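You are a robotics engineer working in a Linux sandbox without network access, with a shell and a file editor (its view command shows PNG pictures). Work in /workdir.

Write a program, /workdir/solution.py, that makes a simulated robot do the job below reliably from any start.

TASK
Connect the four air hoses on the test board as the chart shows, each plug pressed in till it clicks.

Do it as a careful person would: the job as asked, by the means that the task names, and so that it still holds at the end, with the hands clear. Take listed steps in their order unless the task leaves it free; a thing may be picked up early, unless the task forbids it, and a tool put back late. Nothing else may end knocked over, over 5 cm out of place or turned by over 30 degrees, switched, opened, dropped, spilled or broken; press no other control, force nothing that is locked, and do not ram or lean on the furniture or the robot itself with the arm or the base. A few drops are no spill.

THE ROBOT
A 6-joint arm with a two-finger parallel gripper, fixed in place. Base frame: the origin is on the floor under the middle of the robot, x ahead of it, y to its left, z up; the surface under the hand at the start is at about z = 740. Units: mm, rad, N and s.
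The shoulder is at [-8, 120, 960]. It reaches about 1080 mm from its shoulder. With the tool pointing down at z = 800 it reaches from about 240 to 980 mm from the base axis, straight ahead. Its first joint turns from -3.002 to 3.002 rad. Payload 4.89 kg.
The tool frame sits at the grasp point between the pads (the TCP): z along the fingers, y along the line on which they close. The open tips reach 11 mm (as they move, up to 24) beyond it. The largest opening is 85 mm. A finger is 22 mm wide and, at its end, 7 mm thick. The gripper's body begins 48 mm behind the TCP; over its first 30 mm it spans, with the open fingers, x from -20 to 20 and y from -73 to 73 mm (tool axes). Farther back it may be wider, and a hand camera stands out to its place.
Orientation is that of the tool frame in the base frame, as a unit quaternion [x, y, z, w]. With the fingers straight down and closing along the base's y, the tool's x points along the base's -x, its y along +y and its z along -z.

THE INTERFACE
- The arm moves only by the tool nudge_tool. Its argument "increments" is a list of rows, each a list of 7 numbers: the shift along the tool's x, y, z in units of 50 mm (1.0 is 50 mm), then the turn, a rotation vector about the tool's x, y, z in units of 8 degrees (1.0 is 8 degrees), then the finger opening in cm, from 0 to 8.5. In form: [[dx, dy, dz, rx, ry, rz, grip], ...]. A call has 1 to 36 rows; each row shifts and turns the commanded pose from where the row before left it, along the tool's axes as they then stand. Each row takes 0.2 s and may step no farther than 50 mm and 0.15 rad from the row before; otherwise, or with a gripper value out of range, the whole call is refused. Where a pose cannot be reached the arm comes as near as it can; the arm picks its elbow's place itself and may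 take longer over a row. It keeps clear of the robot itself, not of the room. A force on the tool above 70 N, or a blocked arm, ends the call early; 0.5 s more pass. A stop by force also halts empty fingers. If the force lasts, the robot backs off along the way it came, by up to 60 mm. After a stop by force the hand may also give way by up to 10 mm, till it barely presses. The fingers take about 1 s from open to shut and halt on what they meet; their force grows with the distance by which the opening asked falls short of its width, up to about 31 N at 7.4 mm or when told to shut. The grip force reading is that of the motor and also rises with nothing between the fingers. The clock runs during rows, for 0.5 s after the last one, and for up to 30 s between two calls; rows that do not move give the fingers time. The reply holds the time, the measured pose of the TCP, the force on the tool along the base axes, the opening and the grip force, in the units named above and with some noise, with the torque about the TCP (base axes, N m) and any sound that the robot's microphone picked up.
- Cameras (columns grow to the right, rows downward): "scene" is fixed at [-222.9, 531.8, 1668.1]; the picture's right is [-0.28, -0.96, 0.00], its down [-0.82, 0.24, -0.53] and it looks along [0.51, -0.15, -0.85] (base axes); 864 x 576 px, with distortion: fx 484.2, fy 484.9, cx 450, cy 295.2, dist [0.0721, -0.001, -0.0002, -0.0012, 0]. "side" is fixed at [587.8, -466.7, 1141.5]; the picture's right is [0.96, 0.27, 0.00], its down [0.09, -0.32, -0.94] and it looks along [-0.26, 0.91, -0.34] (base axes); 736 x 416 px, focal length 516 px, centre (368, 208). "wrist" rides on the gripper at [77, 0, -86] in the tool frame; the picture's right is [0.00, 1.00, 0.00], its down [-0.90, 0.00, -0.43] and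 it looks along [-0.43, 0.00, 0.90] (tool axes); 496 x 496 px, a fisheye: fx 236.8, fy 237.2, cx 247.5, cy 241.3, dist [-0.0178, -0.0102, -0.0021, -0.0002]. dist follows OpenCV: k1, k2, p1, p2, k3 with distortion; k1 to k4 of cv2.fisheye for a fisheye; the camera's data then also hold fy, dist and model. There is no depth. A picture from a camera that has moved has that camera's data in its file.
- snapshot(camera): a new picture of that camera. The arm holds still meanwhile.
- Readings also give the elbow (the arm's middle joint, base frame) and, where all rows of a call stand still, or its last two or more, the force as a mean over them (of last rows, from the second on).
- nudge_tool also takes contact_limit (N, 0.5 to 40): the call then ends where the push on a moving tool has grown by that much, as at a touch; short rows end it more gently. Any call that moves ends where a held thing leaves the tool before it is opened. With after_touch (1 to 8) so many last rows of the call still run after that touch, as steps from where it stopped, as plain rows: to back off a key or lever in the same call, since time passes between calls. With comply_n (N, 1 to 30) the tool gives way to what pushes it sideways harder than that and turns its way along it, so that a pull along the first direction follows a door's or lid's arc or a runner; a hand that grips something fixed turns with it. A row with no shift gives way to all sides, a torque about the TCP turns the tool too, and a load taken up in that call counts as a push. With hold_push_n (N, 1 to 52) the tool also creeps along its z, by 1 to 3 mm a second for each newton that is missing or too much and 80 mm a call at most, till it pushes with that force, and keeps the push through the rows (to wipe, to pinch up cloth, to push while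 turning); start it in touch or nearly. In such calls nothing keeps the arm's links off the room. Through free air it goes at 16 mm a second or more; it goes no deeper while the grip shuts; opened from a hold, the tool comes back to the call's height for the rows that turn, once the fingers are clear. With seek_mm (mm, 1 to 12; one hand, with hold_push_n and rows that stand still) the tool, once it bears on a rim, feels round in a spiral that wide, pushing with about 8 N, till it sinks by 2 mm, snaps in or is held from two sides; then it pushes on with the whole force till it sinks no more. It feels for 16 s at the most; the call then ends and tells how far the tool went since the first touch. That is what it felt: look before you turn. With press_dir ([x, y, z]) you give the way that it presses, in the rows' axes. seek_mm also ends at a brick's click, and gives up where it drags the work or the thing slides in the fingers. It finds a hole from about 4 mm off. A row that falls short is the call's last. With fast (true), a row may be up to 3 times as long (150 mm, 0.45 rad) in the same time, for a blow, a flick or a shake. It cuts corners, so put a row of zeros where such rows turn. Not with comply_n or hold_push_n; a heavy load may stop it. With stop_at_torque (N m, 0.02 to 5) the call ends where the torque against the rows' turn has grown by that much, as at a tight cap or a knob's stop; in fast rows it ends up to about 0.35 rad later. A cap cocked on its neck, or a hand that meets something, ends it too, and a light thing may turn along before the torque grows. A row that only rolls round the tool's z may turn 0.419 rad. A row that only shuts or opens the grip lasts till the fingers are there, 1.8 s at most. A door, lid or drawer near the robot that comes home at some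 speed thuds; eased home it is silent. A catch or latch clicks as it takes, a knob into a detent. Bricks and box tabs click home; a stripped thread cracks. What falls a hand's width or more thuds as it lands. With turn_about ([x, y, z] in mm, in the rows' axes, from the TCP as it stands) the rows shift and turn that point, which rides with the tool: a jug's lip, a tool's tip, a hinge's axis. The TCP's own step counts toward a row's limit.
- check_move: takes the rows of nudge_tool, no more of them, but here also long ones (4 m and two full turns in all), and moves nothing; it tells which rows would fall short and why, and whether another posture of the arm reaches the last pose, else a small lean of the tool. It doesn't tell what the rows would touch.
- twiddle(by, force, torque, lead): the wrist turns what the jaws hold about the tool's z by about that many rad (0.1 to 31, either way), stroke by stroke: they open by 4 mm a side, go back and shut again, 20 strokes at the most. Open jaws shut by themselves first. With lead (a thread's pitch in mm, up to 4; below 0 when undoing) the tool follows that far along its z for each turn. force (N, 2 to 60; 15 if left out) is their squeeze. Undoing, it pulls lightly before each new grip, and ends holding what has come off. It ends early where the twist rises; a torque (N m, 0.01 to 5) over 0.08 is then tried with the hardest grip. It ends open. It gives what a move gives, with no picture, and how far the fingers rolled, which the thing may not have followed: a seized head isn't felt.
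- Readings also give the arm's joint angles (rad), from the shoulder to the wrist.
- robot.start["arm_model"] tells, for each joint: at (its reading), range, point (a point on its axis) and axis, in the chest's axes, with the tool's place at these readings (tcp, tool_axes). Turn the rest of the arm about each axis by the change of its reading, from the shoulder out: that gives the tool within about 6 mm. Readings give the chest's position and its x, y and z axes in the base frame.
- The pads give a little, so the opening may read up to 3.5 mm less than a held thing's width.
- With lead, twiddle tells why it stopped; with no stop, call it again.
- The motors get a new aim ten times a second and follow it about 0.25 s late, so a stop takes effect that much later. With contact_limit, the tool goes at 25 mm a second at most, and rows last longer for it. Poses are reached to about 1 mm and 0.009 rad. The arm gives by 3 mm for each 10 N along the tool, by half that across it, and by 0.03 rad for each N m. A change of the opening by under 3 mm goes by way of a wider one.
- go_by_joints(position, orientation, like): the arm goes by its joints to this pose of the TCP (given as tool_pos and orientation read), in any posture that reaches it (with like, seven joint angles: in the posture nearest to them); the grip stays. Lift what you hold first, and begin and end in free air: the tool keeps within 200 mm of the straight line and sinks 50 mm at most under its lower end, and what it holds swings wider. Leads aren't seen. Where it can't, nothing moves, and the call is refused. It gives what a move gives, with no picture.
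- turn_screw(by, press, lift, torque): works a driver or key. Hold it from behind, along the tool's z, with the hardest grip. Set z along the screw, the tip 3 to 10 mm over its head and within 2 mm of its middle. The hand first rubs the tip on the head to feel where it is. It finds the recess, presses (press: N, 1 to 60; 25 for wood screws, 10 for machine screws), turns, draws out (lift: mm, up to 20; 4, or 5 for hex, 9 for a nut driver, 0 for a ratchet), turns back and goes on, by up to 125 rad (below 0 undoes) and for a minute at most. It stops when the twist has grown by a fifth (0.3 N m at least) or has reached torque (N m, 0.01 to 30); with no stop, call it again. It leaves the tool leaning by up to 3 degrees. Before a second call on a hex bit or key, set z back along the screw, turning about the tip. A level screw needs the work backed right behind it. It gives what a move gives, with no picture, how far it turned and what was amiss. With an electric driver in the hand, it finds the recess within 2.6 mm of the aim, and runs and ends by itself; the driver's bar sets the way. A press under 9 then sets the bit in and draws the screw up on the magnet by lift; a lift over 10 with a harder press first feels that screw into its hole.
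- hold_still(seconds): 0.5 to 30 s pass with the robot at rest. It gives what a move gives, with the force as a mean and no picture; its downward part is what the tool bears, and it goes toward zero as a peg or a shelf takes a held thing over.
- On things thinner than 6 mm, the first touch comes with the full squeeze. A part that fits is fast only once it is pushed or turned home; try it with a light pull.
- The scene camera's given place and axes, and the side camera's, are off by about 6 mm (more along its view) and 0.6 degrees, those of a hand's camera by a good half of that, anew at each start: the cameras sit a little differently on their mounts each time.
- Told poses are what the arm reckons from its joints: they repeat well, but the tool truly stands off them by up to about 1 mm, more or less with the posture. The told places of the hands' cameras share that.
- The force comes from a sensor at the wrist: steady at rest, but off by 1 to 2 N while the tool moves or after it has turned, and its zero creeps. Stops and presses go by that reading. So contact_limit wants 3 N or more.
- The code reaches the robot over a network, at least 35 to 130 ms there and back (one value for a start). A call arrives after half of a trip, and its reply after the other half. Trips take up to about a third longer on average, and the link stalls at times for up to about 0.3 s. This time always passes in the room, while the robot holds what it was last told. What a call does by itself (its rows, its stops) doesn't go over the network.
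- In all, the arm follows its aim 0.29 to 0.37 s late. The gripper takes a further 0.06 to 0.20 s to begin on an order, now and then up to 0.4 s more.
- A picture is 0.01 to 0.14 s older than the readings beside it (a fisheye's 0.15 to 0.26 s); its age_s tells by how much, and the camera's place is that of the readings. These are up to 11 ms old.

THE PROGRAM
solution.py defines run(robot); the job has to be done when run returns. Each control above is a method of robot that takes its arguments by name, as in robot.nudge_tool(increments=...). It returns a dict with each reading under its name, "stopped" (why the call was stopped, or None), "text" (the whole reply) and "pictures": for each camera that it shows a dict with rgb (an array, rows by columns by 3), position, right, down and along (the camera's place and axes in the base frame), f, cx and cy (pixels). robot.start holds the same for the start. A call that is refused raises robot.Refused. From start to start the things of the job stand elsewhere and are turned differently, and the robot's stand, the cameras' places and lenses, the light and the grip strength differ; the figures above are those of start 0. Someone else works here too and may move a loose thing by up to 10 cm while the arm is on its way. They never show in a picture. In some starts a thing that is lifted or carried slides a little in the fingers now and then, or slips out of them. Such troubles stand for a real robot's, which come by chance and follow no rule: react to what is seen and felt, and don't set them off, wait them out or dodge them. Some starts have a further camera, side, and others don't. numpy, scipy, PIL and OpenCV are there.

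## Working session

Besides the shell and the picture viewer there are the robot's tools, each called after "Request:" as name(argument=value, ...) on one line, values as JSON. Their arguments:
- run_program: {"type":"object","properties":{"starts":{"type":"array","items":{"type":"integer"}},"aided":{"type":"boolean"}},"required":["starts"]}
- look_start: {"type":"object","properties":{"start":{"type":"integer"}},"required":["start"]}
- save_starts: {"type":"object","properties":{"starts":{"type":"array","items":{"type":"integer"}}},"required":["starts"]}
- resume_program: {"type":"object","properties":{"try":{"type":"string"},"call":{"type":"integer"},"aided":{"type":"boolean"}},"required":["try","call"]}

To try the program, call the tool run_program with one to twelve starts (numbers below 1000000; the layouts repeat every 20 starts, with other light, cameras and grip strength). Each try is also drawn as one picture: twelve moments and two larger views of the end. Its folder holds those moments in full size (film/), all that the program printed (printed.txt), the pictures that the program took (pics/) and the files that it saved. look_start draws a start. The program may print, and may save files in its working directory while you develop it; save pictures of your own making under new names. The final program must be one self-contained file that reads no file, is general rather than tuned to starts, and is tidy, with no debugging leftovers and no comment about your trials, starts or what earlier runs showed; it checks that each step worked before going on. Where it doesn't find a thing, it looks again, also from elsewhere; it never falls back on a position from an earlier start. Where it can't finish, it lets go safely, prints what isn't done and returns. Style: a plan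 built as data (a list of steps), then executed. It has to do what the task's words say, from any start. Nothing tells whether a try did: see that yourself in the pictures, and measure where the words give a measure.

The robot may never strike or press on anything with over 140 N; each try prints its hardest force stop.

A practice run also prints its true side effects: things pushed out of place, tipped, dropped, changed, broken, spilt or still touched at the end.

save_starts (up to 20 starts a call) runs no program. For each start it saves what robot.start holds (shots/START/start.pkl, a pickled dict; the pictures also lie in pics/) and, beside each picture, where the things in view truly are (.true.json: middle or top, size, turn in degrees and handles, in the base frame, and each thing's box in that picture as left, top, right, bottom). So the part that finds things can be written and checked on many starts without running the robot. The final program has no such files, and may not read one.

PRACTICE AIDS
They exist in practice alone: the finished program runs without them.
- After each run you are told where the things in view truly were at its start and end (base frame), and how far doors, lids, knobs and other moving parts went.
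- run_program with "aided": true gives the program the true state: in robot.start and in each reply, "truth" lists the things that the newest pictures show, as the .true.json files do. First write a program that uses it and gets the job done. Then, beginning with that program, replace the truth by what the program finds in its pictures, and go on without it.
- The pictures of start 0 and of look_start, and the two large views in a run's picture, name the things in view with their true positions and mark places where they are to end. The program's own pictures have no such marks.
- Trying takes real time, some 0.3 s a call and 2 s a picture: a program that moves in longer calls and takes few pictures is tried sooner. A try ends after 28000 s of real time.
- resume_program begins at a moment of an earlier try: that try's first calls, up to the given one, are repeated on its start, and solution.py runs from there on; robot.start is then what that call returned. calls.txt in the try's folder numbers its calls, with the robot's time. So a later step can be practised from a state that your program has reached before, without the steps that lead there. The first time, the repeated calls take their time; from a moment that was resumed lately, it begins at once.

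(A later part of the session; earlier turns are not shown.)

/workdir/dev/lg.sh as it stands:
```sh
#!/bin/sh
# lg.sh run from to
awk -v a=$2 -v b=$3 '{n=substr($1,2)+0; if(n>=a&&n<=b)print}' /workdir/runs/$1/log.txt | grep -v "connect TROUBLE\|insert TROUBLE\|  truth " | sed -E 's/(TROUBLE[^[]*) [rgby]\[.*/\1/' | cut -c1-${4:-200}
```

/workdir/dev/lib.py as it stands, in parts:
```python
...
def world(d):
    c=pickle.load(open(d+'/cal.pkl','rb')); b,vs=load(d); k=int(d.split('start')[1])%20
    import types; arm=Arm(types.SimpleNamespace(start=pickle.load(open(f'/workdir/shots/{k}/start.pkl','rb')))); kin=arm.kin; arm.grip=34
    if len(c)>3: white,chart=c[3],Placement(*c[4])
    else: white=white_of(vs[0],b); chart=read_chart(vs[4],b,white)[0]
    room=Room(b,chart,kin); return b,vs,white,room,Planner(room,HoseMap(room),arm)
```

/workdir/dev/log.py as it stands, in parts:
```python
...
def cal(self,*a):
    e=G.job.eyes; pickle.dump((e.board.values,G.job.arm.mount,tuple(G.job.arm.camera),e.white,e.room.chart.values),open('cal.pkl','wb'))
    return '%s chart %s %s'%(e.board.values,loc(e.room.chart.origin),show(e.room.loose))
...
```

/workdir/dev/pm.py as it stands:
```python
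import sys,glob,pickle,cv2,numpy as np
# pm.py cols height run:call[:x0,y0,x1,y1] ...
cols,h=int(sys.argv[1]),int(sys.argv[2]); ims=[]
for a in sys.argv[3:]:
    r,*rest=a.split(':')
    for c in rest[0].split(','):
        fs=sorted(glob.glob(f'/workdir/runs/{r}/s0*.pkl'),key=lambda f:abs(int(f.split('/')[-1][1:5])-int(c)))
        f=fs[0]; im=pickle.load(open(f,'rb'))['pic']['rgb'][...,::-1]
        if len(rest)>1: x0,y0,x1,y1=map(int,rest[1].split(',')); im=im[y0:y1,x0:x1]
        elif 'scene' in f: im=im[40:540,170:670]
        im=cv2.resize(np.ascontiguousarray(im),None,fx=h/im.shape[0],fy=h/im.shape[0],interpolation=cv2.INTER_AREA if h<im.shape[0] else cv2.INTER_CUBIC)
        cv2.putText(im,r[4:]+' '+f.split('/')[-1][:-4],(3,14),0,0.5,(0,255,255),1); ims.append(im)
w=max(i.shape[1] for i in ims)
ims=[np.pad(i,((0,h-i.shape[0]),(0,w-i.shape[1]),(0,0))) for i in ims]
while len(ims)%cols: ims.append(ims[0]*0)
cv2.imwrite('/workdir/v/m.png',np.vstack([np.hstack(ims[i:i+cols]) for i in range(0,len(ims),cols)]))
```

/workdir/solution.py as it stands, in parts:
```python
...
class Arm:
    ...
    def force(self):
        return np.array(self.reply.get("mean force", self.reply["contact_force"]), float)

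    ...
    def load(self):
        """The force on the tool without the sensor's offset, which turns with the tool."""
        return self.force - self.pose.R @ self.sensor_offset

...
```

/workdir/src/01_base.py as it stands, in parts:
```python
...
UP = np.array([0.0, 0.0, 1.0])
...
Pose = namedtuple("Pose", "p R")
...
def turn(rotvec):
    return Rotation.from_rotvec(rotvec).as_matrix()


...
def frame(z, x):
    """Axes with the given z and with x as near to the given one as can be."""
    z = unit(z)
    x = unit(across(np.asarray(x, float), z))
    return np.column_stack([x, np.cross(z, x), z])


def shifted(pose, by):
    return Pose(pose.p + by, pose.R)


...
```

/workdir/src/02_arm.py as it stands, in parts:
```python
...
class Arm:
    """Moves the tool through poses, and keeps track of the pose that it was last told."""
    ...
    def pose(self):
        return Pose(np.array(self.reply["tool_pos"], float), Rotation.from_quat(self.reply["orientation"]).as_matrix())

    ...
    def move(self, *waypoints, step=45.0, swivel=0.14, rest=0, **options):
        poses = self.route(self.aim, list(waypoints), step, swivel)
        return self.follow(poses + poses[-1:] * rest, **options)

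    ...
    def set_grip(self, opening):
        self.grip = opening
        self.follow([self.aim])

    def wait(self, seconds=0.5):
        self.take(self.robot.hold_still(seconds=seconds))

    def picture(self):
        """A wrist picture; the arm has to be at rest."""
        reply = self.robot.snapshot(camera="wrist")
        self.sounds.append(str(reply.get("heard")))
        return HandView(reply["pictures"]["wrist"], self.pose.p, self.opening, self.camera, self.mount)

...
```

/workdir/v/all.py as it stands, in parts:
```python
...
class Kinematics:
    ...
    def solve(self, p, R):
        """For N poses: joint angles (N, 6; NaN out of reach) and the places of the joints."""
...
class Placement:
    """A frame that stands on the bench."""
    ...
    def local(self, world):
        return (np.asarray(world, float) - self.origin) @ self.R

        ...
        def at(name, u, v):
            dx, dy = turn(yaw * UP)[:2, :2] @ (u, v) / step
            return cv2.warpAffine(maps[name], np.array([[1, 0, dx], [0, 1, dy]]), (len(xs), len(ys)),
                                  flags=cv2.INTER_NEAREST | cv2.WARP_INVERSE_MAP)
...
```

```bash
cd /workdir && grep -n "TROUBLE\|thud\|pop\|start_over\|unplug" runs/013_start9/log.txt | cut -c1-140 | head -40; grep -h "TUG\|carry " runs/013_start7/log.txt | cut -c1-150 | head -16
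```

```text
29:[108 t258]     carry TROUBLE the yellow hose has caught on something
31:[112 t272]    carry TROUBLE the yellow hose has caught on something
64:[182 t451]     carry TROUBLE the green hose has caught on something
66:[186 t471]    carry TROUBLE the green hose has caught on something
68:[191 t475]     ! put_down  thud, thud [152.9  67.2 121. ] load [-1.   4.9  1. ] 29.6
71:[214 t521]    search TROUBLE no loose green plug is to be seen
74:[239 t568]    search TROUBLE no loose green plug is to be seen
77:[264 t616]    search TROUBLE no loose green plug is to be seen
80:[289 t663]    search TROUBLE no loose green plug is to be seen
83:[314 t711]    search TROUBLE no loose green plug is to be seen
86:[339 t759]    search TROUBLE no loose green plug is to be seen
89:[364 t807]    search TROUBLE no loose green plug is to be seen
92:[389 t852]    search TROUBLE no loose green plug is to be seen
95:[414 t899]    search TROUBLE no loose green plug is to be seen
98:[439 t946]    search TROUBLE no loose green plug is to be seen
101:[464 t993]    search TROUBLE no loose green plug is to be seen
104:[489 t1041]    search TROUBLE no loose green plug is to be seen
107:[514 t1088]    search TROUBLE no loose green plug is to be seen
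110:[539 t1134]    search TROUBLE no loose green plug is to be seen
113:[564 t1179]    search TROUBLE no loose green plug is to be seen
116:[589 t1224]    search TROUBLE no loose green plug is to be seen
119:[614 t1270]    search TROUBLE no loose green plug is to be seen
122:[639 t1316]    search TROUBLE no loose green plug is to be seen
125:[664 t1364]    search TROUBLE no loose green plug is to be seen
128:[689 t1410]    search TROUBLE no loose green plug is to be seen
131:[714 t1455]    search TROUBLE no loose green plug is to be seen
134:[739 t1502]    search TROUBLE no loose green plug is to be seen
137:[764 t1548]    search TROUBLE no loose green plug is to be seen
151:[786 t1615]     carry TROUBLE the red hose has caught on something
154:[791 t1625]    carry TROUBLE the red hose has caught on something
184:[876 t1839]     carry TROUBLE the red hose has caught on something
213:[944 t2004]     carry TROUBLE the blue hose has caught on something
215:[948 t2029]    carry TROUBLE the blue hose has caught on something
245:[1047 t2232]     carry TROUBLE the blue hose has caught on something
247:[1051 t2261]    carry TROUBLE the blue hose has caught on something
267:[1109 t2380]     go TROUBLE the hand was stopped on its way
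269:[1112 t2382]     go TROUBLE the hand was stopped on its way
271:[1115 t2383]     go TROUBLE the hand was stopped on its way
273:[1117 t2383]    look TROUBLE the camera cannot get there
275:[1125 t2395]     go TROUBLE the hand was stopped on its way
[35 t81]     carry -> None F [-4.7 -1.1  0.2] open 16.1
[36 t91]     ! carry stopped in row 19: TUG as was asked; the  [-178.5   -1.9  179.5] load [-3.1 -6.8 -0.3] 16.1
[37 t92]     carry TROUBLE the yellow hose has caught on something
[41 t102]     ! carry stopped in row 19: TUG as was asked; the  [-10.5  70.6 181. ] load [ 3.9 -7.9  1. ] 16.1
[42 t102]    carry TROUBLE the yellow hose has caught on something
[64 t156]     carry TROUBLE the yellow hose has caught on something
[68 t172]    carry TROUBLE the yellow hose has caught on something
[90 t219]     carry -> None F [-2.4  2.  -0.7] open 16.1
[91 t235]     ! carry stopped in row 17: TUG as was asked; the  [-229.5  -50.8  447.6] load [-5.7  0.8 -0.5] 16.1
[92 t236]     carry TROUBLE the yellow hose has caught on something
[96 t247]     ! carry stopped in row 11: TUG as was asked; the  [-256.6    3.5  236.9] load [ 1.   7.1 -1.8] 16.1
[97 t248]    carry TROUBLE the yellow hose has caught on something
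[116 t297]     carry -> None F [-2.7  2.3 -0.7] open 16.1
[117 t306]     ! carry stopped in row 18: TUG as was asked; the  [-244.8   43.   180.1] load [-2.8 -3.8  1.7] 16.1
[119 t311]     ! carry stopped in row 12: TUG as was asked; the  [-202.7   91.1  179.9] load [-4.8 -5.4  0.3] 16.1
[120 t312]     carry TROUBLE the yellow hose has caught on something
```

```bash
cd /workdir && sed -n 28,40p runs/013_start7/calls.txt | cut -c1-260; ls -la --time-style=full-iso runs/013_start*/log.txt runs/013_start*/cal.pkl | cut -c30-; dev/lg.sh 013_start9 165 195 190; dev/lg.sh 013_start9 1095 1112 220
```

```text
28 71.7 s nudge_tool
29 72.8 s nudge_tool
30 73.8 s nudge_tool
31 74.9 s nudge_tool
32 75.0 s snapshot
33 76.9 s nudge_tool
34 78.4 s nudge_tool
35 81.0 s nudge_tool
36 90.7 s nudge_tool
37 91.8 s hold_still
38 91.8 s snapshot
39 91.9 s snapshot
40 93.0 s check_move
59 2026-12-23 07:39:04.887771329 +0000 runs/013_start5/cal.pkl
41 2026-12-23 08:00:53.840641384 +0000 runs/013_start5/log.txt
59 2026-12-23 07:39:01.700986140 +0000 runs/013_start6/cal.pkl
79 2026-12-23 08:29:54.829689256 +0000 runs/013_start6/log.txt
59 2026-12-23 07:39:03.980359980 +0000 runs/013_start7/cal.pkl
14 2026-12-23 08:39:10.240652036 +0000 runs/013_start7/log.txt
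59 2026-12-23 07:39:04.682085572 +0000 runs/013_start9/cal.pkl
51 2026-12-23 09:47:36.453308157 +0000 runs/013_start9/log.txt
[168 t402]    examine -> [Plug([268.7 -24.5   7. ] -113° p0.0), Around(3 plugs, 0 strands)] g[269 -26   7] y-113 t90 g[323 -50   7] y-113 t90
[169 t402]    feasible -> True cost 4.3 CLAMP OPEN
[169 t402]    take green Plug([268.7 -24.5   7. ] -113° p0.0) Grasp(lean 50 open 34 cost 0.0 head -113)
[175 t418]     confirm -> Plug([269.  -24.2   7. ] -113° p-1.0) from Plug([268.7 -24.5   7. ] -113° p0.0)
[176 t420]     lower -> 0.7 
[178 t425]     carry -> None F [-4.9 -1.7  0.1] open 16.0
[178 t425]    take -> None Held([-3.6  0.  23.9] lean 50.0 skew 0.0) open 16.0
[178 t425]    plug_in green CLAMP OPEN -15° -35°
[179 t444]     ! carry stopped in row 30: TUG as was asked; the  [298.8 -20.1 449.6] load [-1.2 -1.  -4. ] 16.0
[181 t450]     ! carry stopped in row 17: TUG as was asked; the  [318.  -28.8 404.5] load [ 3.2  3.2 -5. ] 16.0
[182 t451]     carry TROUBLE the green hose has caught on something
[186 t471]    carry TROUBLE the green hose has caught on something
[191 t475]     ! put_down  thud, thud [152.9  67.2 121. ] load [-1.   4.9  1. ] 29.6
[191 t475]   put_down -> None 
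[192 t476]  connect green 1
[1096 t2359]      press -> 5.0  16.1:0/0 13.9:0/1 13.0:0/1 11.4:0/1 10.6:1/2 9.7:3/3 8.9:4/1 7.7:6/0 5.9:4/1 5.2:7/0 5.0:8/1 | off [-0.1  0.6] open 16.0
[1100 t2365]     ! press  snap [-94.4 -17.1  83. ] load [-1.6 -1.7 10.8] 16.0
[1100 t2365]      press -> 0.5  4.3:10/1 3.8:12/1 3.4:14/2 0.5:11/1 | off [0.1 0.7] open 16.0
[1104 t2370]  connect -> None b[-75 144  64] y116 t0 b[-90   1  64] y-103 t1
[1109 t2380]     go TROUBLE the hand was stopped on its way
[1112 t2382]     go TROUBLE the hand was stopped on its way
```

```bash
cd /workdir && python3 dev/pm.py 4 420 013_start9:183,184,188,214 013_start6:39,38,186,187
```

```text
(no output)
```

View /workdir/v/m.png

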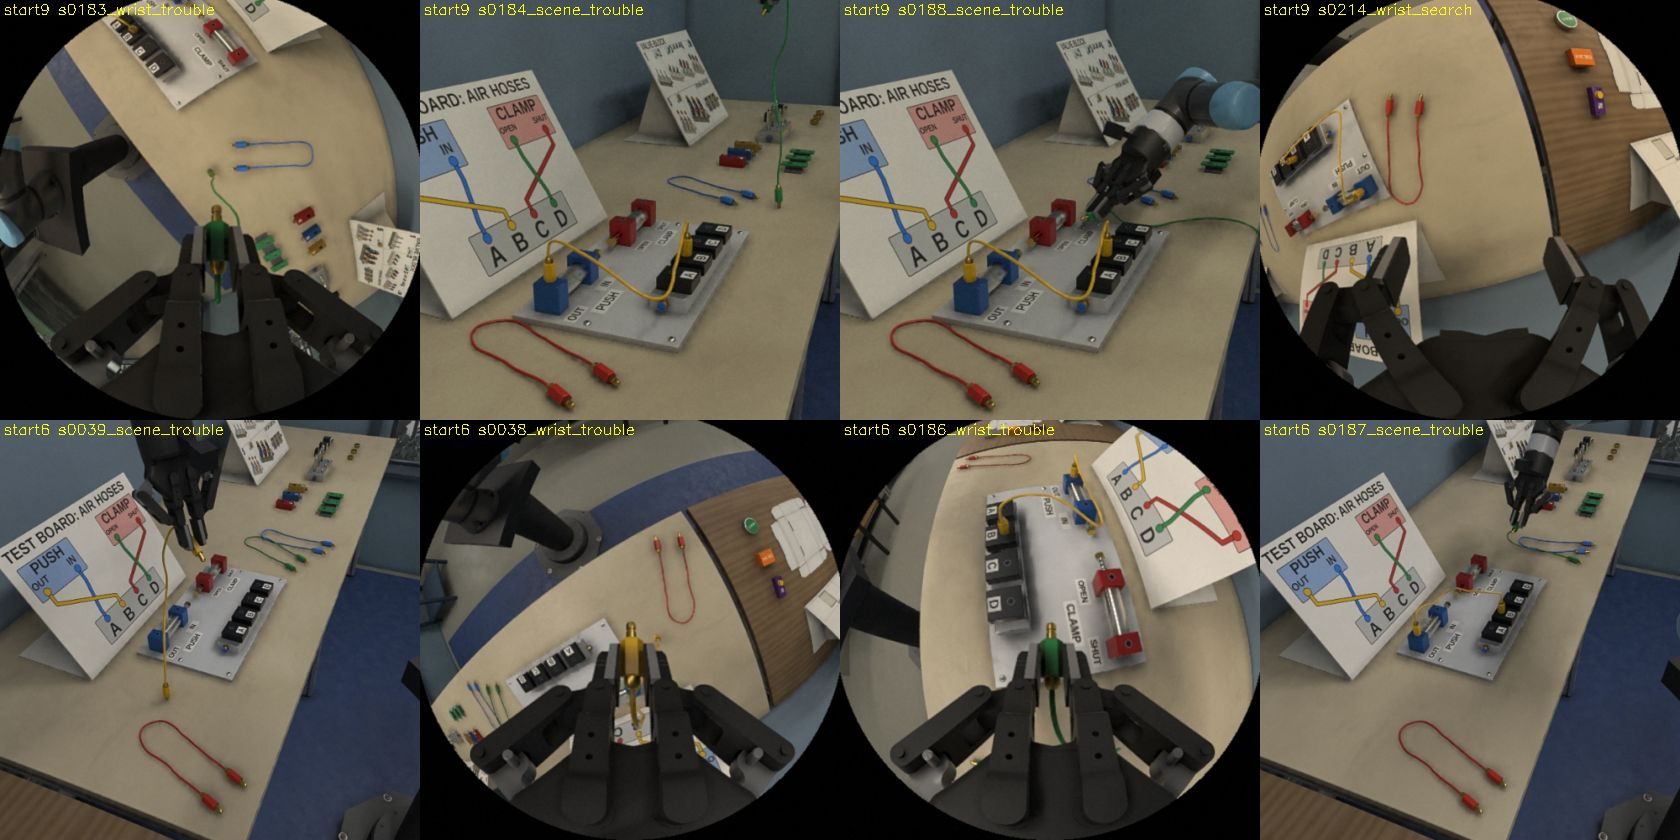

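```bash
cd /workdir && cp solution.py dev/sol_013.py && cat src/01_base.py src/02_arm.py > solution.py && cat >> solution.py <<'E'

np.set_printoptions(precision=1,suppress=True,linewidth=220)
def run(robot):
    arm=Arm(robot); out=open('force.txt','w'); import pickle; D=[]
    def rec(tag):
        a=np.array(arm.reply['contact_force']); m=arm.reply.get('mean force'); arm.wait(1.0); b=arm.force; 
        print('%-10s t%.0f'%(tag,arm.reply['clock']),a,None if m is None else np.array(m),b,'tool',b@arm.pose.R,file=out); D.append((tag,arm.reply['clock'],tuple(arm.pose),b,arm.reply['joint angles'],arm.reply['wrist_torque']))
    P=Pose(np.array([420.,380,1100]),frame(-UP,[-1,0,0]))
    arm.move(P,rest=2); rec('start'); arm.wait(5); rec('wait')
    for d in ([0,0,40],[0,0,-40],[0,0,-40],[60,0,0],[-60,0,0],[0,60,0],[0,-60,0],[0,0,40]):
        arm.move(shifted(arm.aim,np.array(d,float)),rest=2,contact_limit=30); rec(str(d).replace(' ',''))
    for g in (30,0,30,85): arm.set_grip(g); rec('grip%d'%g)
    for a in (0.8,1.6,0.8,0,-0.8,-1.6,0):
        arm.move(Pose(P.p,turn(a*UP)@P.R),rest=2); rec('yaw%.1f'%a)
    for ax in ([1,0,0],[0,1,0]):
        for a in (0.4,0.8,0,-0.8,0):
            arm.move(Pose(P.p,turn(a*np.array(ax))@P.R),rest=2); rec('tilt%d %.1f'%(ax[1],a))
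    for p in ([620,50,1100],[100,650,1100],[420,380,1300],[420,380,1100]):
        arm.move(Pose(np.array(p,float),P.R),rest=2); rec(str(p).replace(' ',''))
    arm.wait(20); rec('wait'); arm.wait(20); rec('wait')
    pickle.dump(D,open('force.pkl','wb'))
E
```

```text
(no output)
```

Request:
run_program(starts=[6,7], aided=true)

```text
start 6: the program ran to its end; ended at 196 s after 74 calls; force stops 0; side effects: none; picture: runs/014_start6/film.png
truly, at the start (base frame, mm): blue air hose middle [776.0, 73.0, 744.0]; blue plug middle [671.0, 21.0, 747.0], turned -50.0 degrees; blue plug middle [696.0, -27.0, 747.0], turned -48.0 degrees; yellow air hose middle [344.0, 592.0, 743.0]; yellow plug middle [223.0, 586.0, 747.0], turned -78.0 degrees; yellow plug middle [236.0, 527.0, 747.0], turned -78.0 degrees; red air hose middle [183.0, 622.0, 743.0]; red plug middle [61.0, 599.0, 747.0], turned -65.0 degrees; red plug middle [87.0, 544.0, 747.0], turned -65.0 degrees; green air hose middle [754.0, 149.0, 744.0]; green plug middle [626.0, 139.0, 747.0], turned -73.0 degrees; green plug middle [654.0, 88.0, 747.0], turned -76.0 degrees
truly, at the end (base frame, mm): blue air hose middle [776.0, 73.0, 744.0]; blue plug middle [671.0, 21.0, 747.0], turned -50.0 degrees; blue plug middle [696.0, -27.0, 747.0], turned -48.0 degrees; yellow air hose middle [344.0, 592.0, 743.0]; yellow plug middle [223.0, 586.0, 747.0], turned -78.0 degrees; yellow plug middle [236.0, 527.0, 747.0], turned -78.0 degrees; red air hose middle [183.0, 622.0, 743.0]; red plug middle [61.0, 599.0, 747.0], turned -65.0 degrees; red plug middle [87.0, 544.0, 747.0], turned -65.0 degrees; green air hose middle [754.0, 149.0, 744.0]; green plug middle [626.0,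 139.0, 747.0], turned -73.0 degrees; green plug middle [654.0, 88.0, 747.0], turned -76.0 degrees; hose chart middle [629.0, 643.0, 873.0], turned -46.0 degrees

start 7: the program ran to its end; ended at 189 s after 74 calls; force stops 0; side effects: none; picture: runs/014_start7/film.png
truly, at the start (base frame, mm): blue air hose middle [740.0, 241.0, 743.0]; blue plug middle [634.0, 178.0, 747.0], turned -45.0 degrees; blue plug middle [676.0, 136.0, 747.0], turned -45.0 degrees; yellow air hose middle [242.0, 657.0, 743.0]; yellow plug middle [148.0, 609.0, 747.0], turned -72.0 degrees; yellow plug middle [167.0, 552.0, 747.0], turned -72.0 degrees; red air hose middle [211.0, 893.0, 743.0]; red plug middle [105.0, 830.0, 747.0], turned -45.0 degrees; red plug middle [148.0, 788.0, 747.0], turned -45.0 degrees; green air hose middle [574.0, 324.0, 743.0]; green plug middle [473.0, 253.0, 747.0], turned -41.0 degrees; green plug middle [518.0, 214.0, 747.0], turned -41.0 degrees
truly, at the end (base frame, mm): blue air hose middle [740.0, 241.0, 743.0]; blue plug middle [634.0, 178.0, 747.0], turned -45.0 degrees; blue plug middle [676.0, 136.0, 747.0], turned -45.0 degrees; yellow air hose middle [242.0, 657.0, 743.0]; yellow plug middle [148.0, 609.0, 747.0], turned -72.0 degrees; yellow plug middle [167.0, 552.0, 747.0], turned -72.0 degrees; red air hose middle [211.0, 893.0, 743.0]; red plug middle [105.0, 830.0, 747.0], turned -45.0 degrees; red plug middle [148.0, 788.0, 747.0], turned -45.0 degrees; green air hose middle [574.0, 324.0, 743.0]; green plug middle [473.0, 253.0, 747.0], turned -41.0 degrees; green plug middle [518.0, 214.0, 747.0], turned -41.0 degrees
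```

```bash
cd /workdir && cp dev/sol_013.py solution.py; cat runs/014_start6/force.txt; cut -d'[' -f1,4- runs/014_start7/force.txt | head -0; awk '{print}' runs/014_start7/force.txt | sed -E 's/\[[^]]*\] (None|\[[^]]*\]) \[/[/' | cut -c1-80
```

```text
start      t4 [ 0.   0.1 -0.1] [-0.6  0.8 -0.1] [-0.2  0.   0. ] tool [ 0.2  0.  -0. ]
wait       t11 [0.1 0.2 0.1] [-0.2  0.1  0. ] [-0.1  0.1  0. ] tool [ 0.1  0.1 -0. ]
[0,0,40]   t15 [-0.1  0.6 -0.2] [-0.   0.6 -0.1] [ 0.1  0.7 -0.3] tool [-0.1  0.7  0.3]
[0,0,-40]  t20 [ 0.  -0.8  0.6] [ 0.1 -0.6  0.4] [ 0.2 -0.6  0.5] tool [-0.2 -0.6 -0.5]
[0,0,-40]  t24 [-0.1  0.   0. ] [-0.  -0.   0.1] [ 0.1 -0.   0.1] tool [-0.1 -0.  -0.1]
[60,0,0]   t29 [-0.7  0.  -0.1] [-0.5  0.  -0.3] [-0.4  0.  -0.2] tool [0.4 0.  0.2]
[-60,0,0]  t34 [ 0.3  0.1 -0.3] [ 0.2 -0.1 -0.4] [ 0.4  0.  -0.3] tool [-0.4  0.   0.3]
[0,60,0]   t40 [-0.4 -0.1 -0.1] [-0.6  0.2  0. ] [-0.6 -0.  -0.1] tool [ 0.6 -0.   0.1]
[0,-60,0]  t46 [0.2 0.3 0.5] [0.2 0.2 0.2] [0.1 0.3 0.3] tool [-0.2  0.3 -0.3]
[0,0,40]   t51 [-0.3 -0.7  0. ] [-0.1 -0.5 -0.1] [-0.2 -0.7 -0.1] tool [ 0.2 -0.7  0.1]
grip30     t54 [-0.3 -0.7 -0.3] [-0.3 -0.7 -0.2] [-0.4 -0.7 -0.3] tool [ 0.4 -0.7  0.3]
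grip0      t58 [-0.4 -0.9 -0.5] [-0.3 -0.9 -0.3] [-0.4 -1.  -0.2] tool [ 0.4 -1.   0.2]
grip30     t61 [-0.2 -1.  -0.2] [-0.3 -0.9 -0.2] [-0.2 -0.8 -0.2] tool [ 0.3 -0.8  0.2]
grip85     t64 [ 0.  -0.7 -0.2] [-0.2 -0.7 -0.2] [-0.1 -0.7 -0.2] tool [ 0.1 -0.7  0.2]
yaw0.8     t68 [-1.5 -0.5 -0.5] [-1.2 -0.2 -0.5] [-1.4 -0.2 -0.5] tool [1.1 0.8 0.5]
yaw1.6     t72 [-2.8  0.2 -1.1] [-2.6 -0.1 -1.1] [-2.8 -0.1 -1.1] tool [-0.   2.8  1.1]
yaw0.8     t76 [-1.5 -0.3 -0.5] [-1.5 -0.1 -0.8] [-1.6 -0.1 -0.7] tool [1.2 1.1 0.7]
yaw0.0     t80 [ 0.3 -0.4  0. ] [ 0.1 -0.6 -0.1] [ 0.1 -0.6 -0.2] tool [-0.1 -0.6  0.2]
yaw-0.8    t84 [ 1.9 -0.9  0.4] [ 1.7 -1.1  0.4] [ 1.8 -1.1  0.3] tool [-2.   0.5 -0.3]
yaw-1.6    t88 [ 3.1 -1.5  0.6] [ 3.2 -1.2  0.6] [ 3.2 -1.3  0.6] tool [-1.2  3.3 -0.6]
yaw0.0     t93 [ 0.3 -0.3 -0.2] [ 0.2 -0.5 -0.1] [ 0.2 -0.4 -0. ] tool [-0.3 -0.4  0. ]
tilt0 0.4  t97 [ 0.4 -1.5  0.9] [ 0.2 -1.1  1.3] [ 0.3 -1.3  1.3] tool [-0.3 -0.7 -1.7]
tilt0 0.8  t100 [-0.1 -1.9  2.7] [-0.4 -1.7  2.8] [-0.4 -1.9  2.6] tool [ 0.4  0.5 -3.1]
tilt0 0.0  t104 [ 0.  -0.8  0. ] [ 0.2 -0.8  0.2] [ 0.1 -0.7  0.2] tool [-0.1 -0.7 -0.2]
tilt0 -0.8 t108 [ 0.7  0.9 -2.4] [ 0.3  0.6 -2.2] [ 0.4  0.9 -2.4] tool [-0.4  2.3  1. ]
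tilt0 0.0  t112 [ 0.  -0.4  0.2] [ 0.4 -0.2 -0.1] [-0.1 -0.5  0. ] tool [ 0.1 -0.5 -0. ]
tilt1 0.4  t116 [ 1.3 -0.1 -1.5] [ 0.9  0.  -1.5] [ 1.5  0.1 -1.8] tool [-2.1  0.1  1. ]
tilt1 0.8  t119 [ 2.6  0.7 -4. ] [ 2.1  0.9 -3.4] [ 2.5  0.8 -3.8] tool [-4.5  0.8  0.9]
tilt1 0.0  t123 [ 0.2 -0.2  0.4] [ 0.8 -0.2 -0.2] [ 0.3 -0.4  0.1] tool [-0.3 -0.4 -0.2]
tilt1 -0.8 t127 [-2.5 -2.4  4.3] [-2.3 -2.6  4.9] [-2.4 -2.5  4.4] tool [-1.5 -2.5 -4.8]
tilt1 0.0  t131 [ 0.1 -1.1 -0.1] [-0.4 -0.7  0. ] [ 0.1 -0.7 -0. ] tool [-0.1 -0.7  0. ]
[620,50,1100] t136 [ 0.2 -0.5  0.2] [ 0.6 -1.1  0.3] [ 0.2 -0.6  0.4] tool [-0.2 -0.6 -0.4]
[100,650,1100] t142 [ 0.2 -0.5  0.1] [-0.2 -0.1  0.3] [ 0.3 -0.5  0.2] tool [-0.3 -0.5 -0.2]
[420,380,1300] t147 [ 0.1 -0.4  0. ] [ 0.2 -0.9  0.5] [ 0.2 -0.4 -0.1] tool [-0.2 -0.4  0.1]
[420,380,1100] t151 [-0.1 -0.8  0.1] [ 0.6 -0.2 -0.7] [ 0.1 -0.5 -0. ] tool [-0.1 -0.5  0. ]
wait       t173 [-0.4 -0.3  0.4] [-0.2 -0.4  0.1] [-0.3 -0.6  0.4] tool [ 0.3 -0.6 -0.4]
wait       t196 [-0.3 -0.6  0.1] [-0.1 -0.7  0.3] [-0.1 -0.7  0.4] tool [ 0.1 -0.6 -0.4]
start      t4 [ 0.   0.1 -0.4] tool [-0.   0.1  0.4]
wait       t12 [ 0.1  0.2 -0.5] tool [-0.1  0.2  0.5]
[0,0,40]   t16 [-0.2  0.1 -0.1] tool [0.2 0.1 0.1]
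[0,0,-40]  t20 [0.6 0.2 0.7] tool [-0.6  0.2 -0.7]
[0,0,-40]  t24 [-0.2 -0.6  0.3] tool [ 0.2 -0.6 -0.3]
[60,0,0]   t29 [-0.5  0.5 -0.6] tool [0.5 0.5 0.6]
[-60,0,0]  t34 [ 1.  -0.5  0. ] tool [-1.  -0.5 -0. ]
[0,60,0]   t39 [-0.5 -0.1 -0.1] tool [ 0.5 -0.1  0.1]
[0,-60,0]  t44 [-0.1 -0.1 -0.3] tool [ 0.1 -0.1  0.3]
[0,0,40]   t49 [ 0.   0.1 -0.2] tool [-0.   0.1  0.2]
grip30     t52 [ 0.1 -0.  -0.6] tool [-0.1 -0.   0.6]
grip0      t55 [-0.2 -0.1 -0.3] tool [ 0.2 -0.1  0.3]
grip30     t58 [-0.3 -0.2 -0.2] tool [ 0.3 -0.2  0.2]
grip85     t61 [-0.4 -0.1 -0. ] tool [ 0.4 -0.1  0. ]
yaw0.8     t65 [ 1.5 -3.4  0.1] tool [ 1.4 -3.4 -0.1]
yaw1.6     t69 [ 2.9 -6.7  0.9] tool [ 6.8 -2.8 -1. ]
yaw0.8     t73 [ 1.8 -3.4  0.8] tool [ 1.2 -3.7 -0.8]
yaw0.0     t76 [-0.5  0.7 -0.1] tool [0.5 0.7 0.1]
yaw-0.8    t80 [-1.7  4.  -0.7] tool [4.1 1.6 0.7]
yaw-1.6    t84 [-3.   7.4 -0.8] tool [ 7.3 -3.2  0.8]
yaw0.0     t89 [ 0.1  0.8 -0.2] tool [-0.2  0.8  0.2]
tilt0 0.4  t93 [-1.   0.6 -0.1] tool [1.  0.6 0.3]
tilt0 0.8  t96 [-1.5  0.5 -0.1] tool [1.5 0.2 0.5]
tilt0 0.0  t100 [0.  0.1 0.4] tool [-0.   0.2 -0.4]
tilt0 -0.8 t104 [ 1.1  0.2 -0.1] tool [-1.1  0.2 -0. ]
tilt0 0.0  t107 [ 0.2  0.3 -0. ] tool [-0.2  0.3  0. ]
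tilt1 0.4  t111 [ 2.5  1.  -0.2] tool [-2.4  1.  -0.8]
tilt1 0.8  t114 [ 4.4  1.7 -1. ] tool [-3.7  1.7 -2.4]
tilt1 0.0  t118 [0.  0.4 0.1] tool [ 0.   0.4 -0.1]
tilt1 -0.8 t121 [-4.1 -0.7  0.7] tool [ 2.3 -0.7 -3.4]
tilt1 0.0  t125 [ 0.2 -0.2  0.2] tool [-0.2 -0.2 -0.2]
[620,50,1100] t130 [-0.   0.4  0.2] tool [ 0.   0.4 -0.2]
[100,650,1100] t136 [ 0.3  0.3 -0.1] tool [-0.3  0.3  0.1]
[420,380,1300] t141 [-0.3  0.4  0.3] tool [ 0.3  0.4 -0.3]
[420,380,1100] t144 [0.3 0.1 0.2] tool [-0.3  0.1 -0.2]
wait       t166 [0.1 0.  0.3] tool [-0.1 -0.  -0.3]
wait       t189 [0.3 0.6 0.5] tool [-0.3  0.6 -0.5]
```

```bash
cd /workdir && cat src/01_base.py src/02_arm.py > solution.py && cat >> solution.py <<'E'

np.set_printoptions(precision=1,suppress=True,linewidth=220)
def run(robot):
    arm=Arm(robot); out=open('force.txt','w'); import pickle; D=[]
    def rec(tag):
        a=np.array(arm.reply['contact_force']); arm.wait(0.5); b=arm.force
        print('%-10s t%.0f'%(tag,arm.reply['clock']),a,b,file=out); D.append((tag,arm.reply['clock'],tuple(arm.pose),b,arm.reply['joint angles'],arm.reply['wrist_torque']))
    P=Pose(np.array([420.,380,1100]),frame(-UP,[-1,0,0]))
    arm.move(P,rest=2); rec('start')
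    Q=Pose(P.p,turn([0,0.6,0])@turn(1.2*UP)@P.R)
    arm.move(Q,rest=2); rec('Q'); arm.picture(); rec('pic')
    arm.move(shifted(arm.aim,-20*UP),rest=1); rec('down')
    arm.move(shifted(arm.aim,-20*UP),rest=1,contact_limit=8); rec('down CL')
    arm.set_grip(0); rec('shut')
    arm.move(shifted(arm.aim,40*UP),rest=2,contact_limit=4); rec('up CL')
    arm.wait(10); rec('wait'); arm.set_grip(85); rec('open')
    arm.move(P,rest=2); rec('P')
    rng=np.random.default_rng(1)
    for i in range(22):
        R=turn(np.r_[rng.uniform(-.6,.6,2),0])@turn(rng.uniform(-2.3,2.9)*UP)@P.R
        try: arm.move(Pose(P.p,R),rest=1)
        except Trouble: continue
        rec('r%d'%i)
    arm.move(P,rest=2); rec('P')
    pickle.dump(D,open('force.pkl','wb'))
E
```

```text
(no output)
```

Request:
run_program(starts=[6], aided=true)

```text
start 6: the program ran to its end; ended at 143 s after 66 calls; force stops 0; side effects: none; picture: runs/015_start6/film.png
truly, at the start (base frame, mm): blue air hose middle [776.0, 73.0, 744.0]; blue plug middle [671.0, 21.0, 747.0], turned -50.0 degrees; blue plug middle [696.0, -27.0, 747.0], turned -48.0 degrees; yellow air hose middle [344.0, 592.0, 743.0]; yellow plug middle [223.0, 586.0, 747.0], turned -78.0 degrees; yellow plug middle [236.0, 527.0, 747.0], turned -78.0 degrees; red air hose middle [183.0, 622.0, 743.0]; red plug middle [61.0, 599.0, 747.0], turned -65.0 degrees; red plug middle [87.0, 544.0, 747.0], turned -65.0 degrees; green air hose middle [754.0, 149.0, 744.0]; green plug middle [626.0, 139.0, 747.0], turned -73.0 degrees; green plug middle [654.0, 88.0, 747.0], turned -76.0 degrees
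truly, at the end (base frame, mm): blue air hose middle [776.0, 73.0, 744.0]; blue plug middle [671.0, 21.0, 747.0], turned -50.0 degrees; blue plug middle [696.0, -27.0, 747.0], turned -48.0 degrees; yellow air hose middle [344.0, 592.0, 743.0]; yellow plug middle [223.0, 586.0, 747.0], turned -78.0 degrees; yellow plug middle [236.0, 527.0, 747.0], turned -78.0 degrees; red air hose middle [183.0, 622.0, 743.0]; red plug middle [61.0, 599.0, 747.0], turned -65.0 degrees; red plug middle [87.0, 544.0, 747.0], turned -65.0 degrees; green air hose middle [754.0, 149.0, 744.0]; green plug middle [626.0, 139.0, 747.0], turned -73.0 degrees; green plug middle [654.0, 88.0, 747.0], turned -76.0 degrees; hose chart middle [629.0, 643.0, 873.0], turned -46.0 degrees
```

```bash
cd /workdir && cp dev/sol_013.py solution.py; head -10 runs/015_start6/force.txt; tail -1 runs/015_start6/force.txt; python3 - <<'E'
import pickle,numpy as np
from scipy.spatial.transform import Rotation as Ro
np.set_printoptions(precision=2,suppress=True,linewidth=200)
D=pickle.load(open('/workdir/runs/015_start6/force.pkl','rb'))
R=np.array([d[2][1] for d in D]); F=np.array([d[3] for d in D]); R0=R[0]
def fit(X,Y,name):
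    X=np.c_[X,np.ones(len(X))]; M=np.linalg.lstsq(X,Y,rcond=None)[0]; print(name,'rms',(Y-X@M).std(0)); return M,Y-X@M
rv=Ro.from_matrix(R@R0.T).as_rotvec(); M,res=fit(rv,F,'rotvec base'); print(M)
fit(rv,np.einsum('nji,nj->ni',R,F),'rotvec tool'); fit(R.reshape(-1,9),F,'matrix')
print(np.c_[rv,F,res][9:])
E
```

```text
start      t3 [-0.2  0.2 -0.3] [-0.2  0.   0. ]
Q          t7 [-1.2  0.9 -2. ] [-1.   1.  -1.9]
pic        t9 [-1.   1.  -2.1] [-1.   1.  -1.8]
down       t11 [-1.1  1.3 -1.9] [-1.1  1.2 -2. ]
down CL    t14 [0.4 0.3 0.4] [0.4 0.2 0.3]
shut       t17 [ 0.5  0.3 -0.1] [0.4 0.3 0.2]
up CL      t21 [ 0.4 -0.2 -0.5] [ 0.2 -0.3 -0.5]
wait       t33 [ 0.3  0.  -0.2] [ 0.3 -0.2 -0.4]
open       t36 [ 0.4  0.  -0.2] [ 0.3 -0.2 -0.3]
P          t40 [ 0.3 -1.5  1.9] [ 0.3 -1.5  2.1]
P          t143 [ 0.9 -1.5  2. ] [ 0.8 -1.6  2.2]
rotvec base rms [0.43 0.54 0.66]
[[-0.57 -1.13  2.4 ]
 [ 2.68  2.39 -4.89]
 [-1.64  0.34 -0.33]
 [ 0.57 -1.3   1.63]]
rotvec tool rms [1.2  1.34 1.02]
matrix rms [0.52 0.44 0.62]
[[ 0.    0.    0.    0.35 -1.46  2.12 -0.22 -0.16  0.49]
 [-0.41  0.44 -1.51  4.61 -0.06 -0.91  0.17  0.25  0.09]
 [ 0.54 -0.19 -0.1   0.02 -3.27  4.92  0.13 -0.86  1.  ]
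 [ 0.35 -0.21  0.55 -1.54 -2.3   3.52 -0.43 -0.28  0.17]
 [-0.48  0.44  0.48  1.    0.39 -2.27 -0.23 -0.07 -0.44]
 [-0.32  0.26 -0.71  3.12 -0.46 -0.26  0.49  0.09 -0.06]
 [-0.01 -0.44 -0.2   0.07 -2.6   3.88  0.35 -0.19  0.05]
 [-0.5   0.06  1.57 -1.78  0.06 -0.77 -0.23  0.1  -0.37]
 [-0.09  0.36  2.78 -2.77 -0.11 -0.55  0.18 -0.73  0.73]
 [ 0.61  0.13  0.5  -0.37 -2.17  2.67 -0.11 -0.66  0.37]
 [-0.62  0.26  2.67 -2.31  0.48 -1.47  0.45 -0.45  0.53]
 [-0.2  -0.43  0.92 -2.14 -1.92  2.69 -0.16 -0.14 -0.25]
 [ 0.31 -0.35  2.44 -3.93 -1.37  2.83  0.62  0.29 -0.47]
 [-0.55  0.06  0.09  0.75 -0.42 -0.41 -0.15  0.08 -0.38]
 [-0.13  0.66  2.07 -1.09  0.51 -1.91 -0.13 -0.63  0.7 ]
 [-0.23 -0.29  2.05 -3.26 -0.99  1.55  0.18  0.04 -0.28]
 [ 0.01 -0.    1.62 -2.45 -0.67  1.18 -0.37  0.09  0.05]
 [-0.13  0.6   1.21  0.28  0.11 -1.64  0.01 -0.59  0.37]
 [-0.11 -0.57  1.83 -3.77 -1.58  3.62  0.12  0.32  0.08]
 [-0.75  0.1   2.07 -2.1   0.52 -1.23 -0.    0.01  0.14]
 [ 0.46  0.42  0.15  1.52 -1.48  1.22  0.35 -0.7   0.56]
 [-0.56 -0.39  1.02 -2.16 -0.87  2.02 -0.34  0.37  0.18]
 [ 0.08  0.49 -0.81  3.62 -1.02  0.17  0.46 -0.52  0.46]
 [ 0.   -0.    0.    0.76 -1.6   2.16  0.2  -0.29  0.52]]
```

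```bash
cd /workdir && grep -h -A1 "lower stopped" runs/01[12]_*/log.txt | cut -c1-170 | head -16; cat > dev/t11.py <<'E'
exec(open('dev/lib.py').read())
b,vs,white,room,pl=world('runs/013_start9') if 0 else (None,)*5
import types
d='runs/013_start9'; c=pickle.load(open(d+'/cal.pkl','rb')); b=Placement(*c[0]); arm=Arm(types.SimpleNamespace(start=pickle.load(open('shots/9/start.pkl','rb'))))
print('base',b.local(arm.kin.base))
for f in sorted(glob.glob(d+'/s11[0-2]*wrist*'))[:8]:
    x=pickle.load(open(f,'rb')); j,at=arm.kin.solve(x['p'][None],x['R'][None]); print(f[-26:],b.local(x['p']),'z',x['R'][:,2]@b.R,j[0],b.local(at['wrist'][0]))
E
python3 dev/t11.py; sed -n 1104,1116p runs/013_start9/calls.txt; python3 dev/pm.py 3 420 013_start9:1104,1110,1111
```

```text
[347 t685]     ! lower stopped in row 2: the force on the tool changed by as much a  [198.   92.2  43.3] [-0.1, 0.1, 1.3] 34.0
[348 t686]    lower -> 2.5 
--
[489 t859]     ! lower stopped in row 1: the force on the tool changed by as much a  [263.2  14.6  38.9] [0.6, -0.7, 1.7] 14.0
[490 t860]     ! lower stopped in row 2: the force on the tool changed by as much a  [263.1  13.8  36.1] [-0.1, 0.2, 1.5] 14.0
[491 t862]     ! lower stopped in row 2: the force on the tool changed by as much a  [263.1  14.1  33.1] [0.3, 0.6, 1.3] 14.0
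[492 t863]     ! lower stopped in row 2: the force on the tool changed by as much a  [263.1  13.9  31.3] [-0.4, 0.6, 1.5] 14.0
[492 t863]    lower -> 5.5 
--
[457 t828]     ! lower stopped in row 2: the force on the tool changed by as much a  [264.2  56.6  30.3] [0.3, 0.2, 1.4] 14.0
[458 t829]     ! lower stopped in row 2: the force on the tool changed by as much a  [264.1  56.6  30.1] [-0.7, 0.2, 0.8] 14.0
[458 t829]    lower -> 5.6 
--
[415 t792]     ! lower stopped in row 2: the force on the tool changed by as much a  [-253.3  -80.2   27. ] [-0.1, -0.4, 3.2] 34.3
[416 t794]    lower -> 1.7 
--
base [ 112.47 -486.57  220.45]
t9/s1106_wrist_inspect.pkl [-227.84   25.83  304.85] z [ 0.53  0.2  -0.82] [1.37 0.4  1.4  1.65 2.16 1.83] [-357.19  -22.15  503.82]
t9/s1108_wrist_inspect.pkl [-60.36 -55.32 306.75] z [-0.    0.57 -0.82] [ 0.91 -0.28  2.33  2.65  1.64  0.11] [ -59.88 -192.81  506.04]
t9/s1110_wrist_trouble.pkl [-56.54 -55.61 306.85] z [-0.    0.57 -0.82] [ 0.9  -0.29  2.33  2.65  1.63  0.1 ] [ -56.01 -193.21  506.06]
t9/s1113_wrist_trouble.pkl [-56.54 -55.61 306.85] z [-0.    0.57 -0.82] [ 0.9  -0.29  2.33  2.64  1.63  0.1 ] [ -56.06 -193.1   506.14]
t9/s1116_wrist_trouble.pkl [-56.54 -55.61 306.85] z [-0.    0.57 -0.82] [ 0.9  -0.29  2.33  2.65  1.63  0.1 ] [ -56.01 -193.21  506.06]
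t9/s1118_wrist_trouble.pkl [-56.54 -55.61 306.85] z [-0.    0.57 -0.82] [ 0.9  -0.29  2.33  2.65  1.63  0.1 ] [ -56.01 -193.21  506.06]
t9/s1122_wrist_inspect.pkl [-227.42   24.    307.55] z [ 0.53  0.2  -0.82] [1.37 0.39 1.41 1.66 2.16 1.83] [-355.3   -25.59  507.07]
t9/s1124_wrist_inspect.pkl [-60.07 -55.46 307.45] z [-0.    0.57 -0.82] [ 0.91 -0.28  2.32  2.64  1.64  0.1 ] [ -59.63 -192.35  507.16]
1104 2370.5 s snapshot
1105 2374.1 s nudge_tool
1106 2374.2 s snapshot
1107 2378.6 s nudge_tool
1108 2378.7 s snapshot
1109 2380.4 s nudge_tool
1110 2380.5 s snapshot
1111 2380.6 s snapshot
1112 2381.8 s nudge_tool
1113 2381.9 s snapshot
1114 2381.9 s snapshot
1115 2383.1 s nudge_tool
1116 2383.2 s snapshot
```

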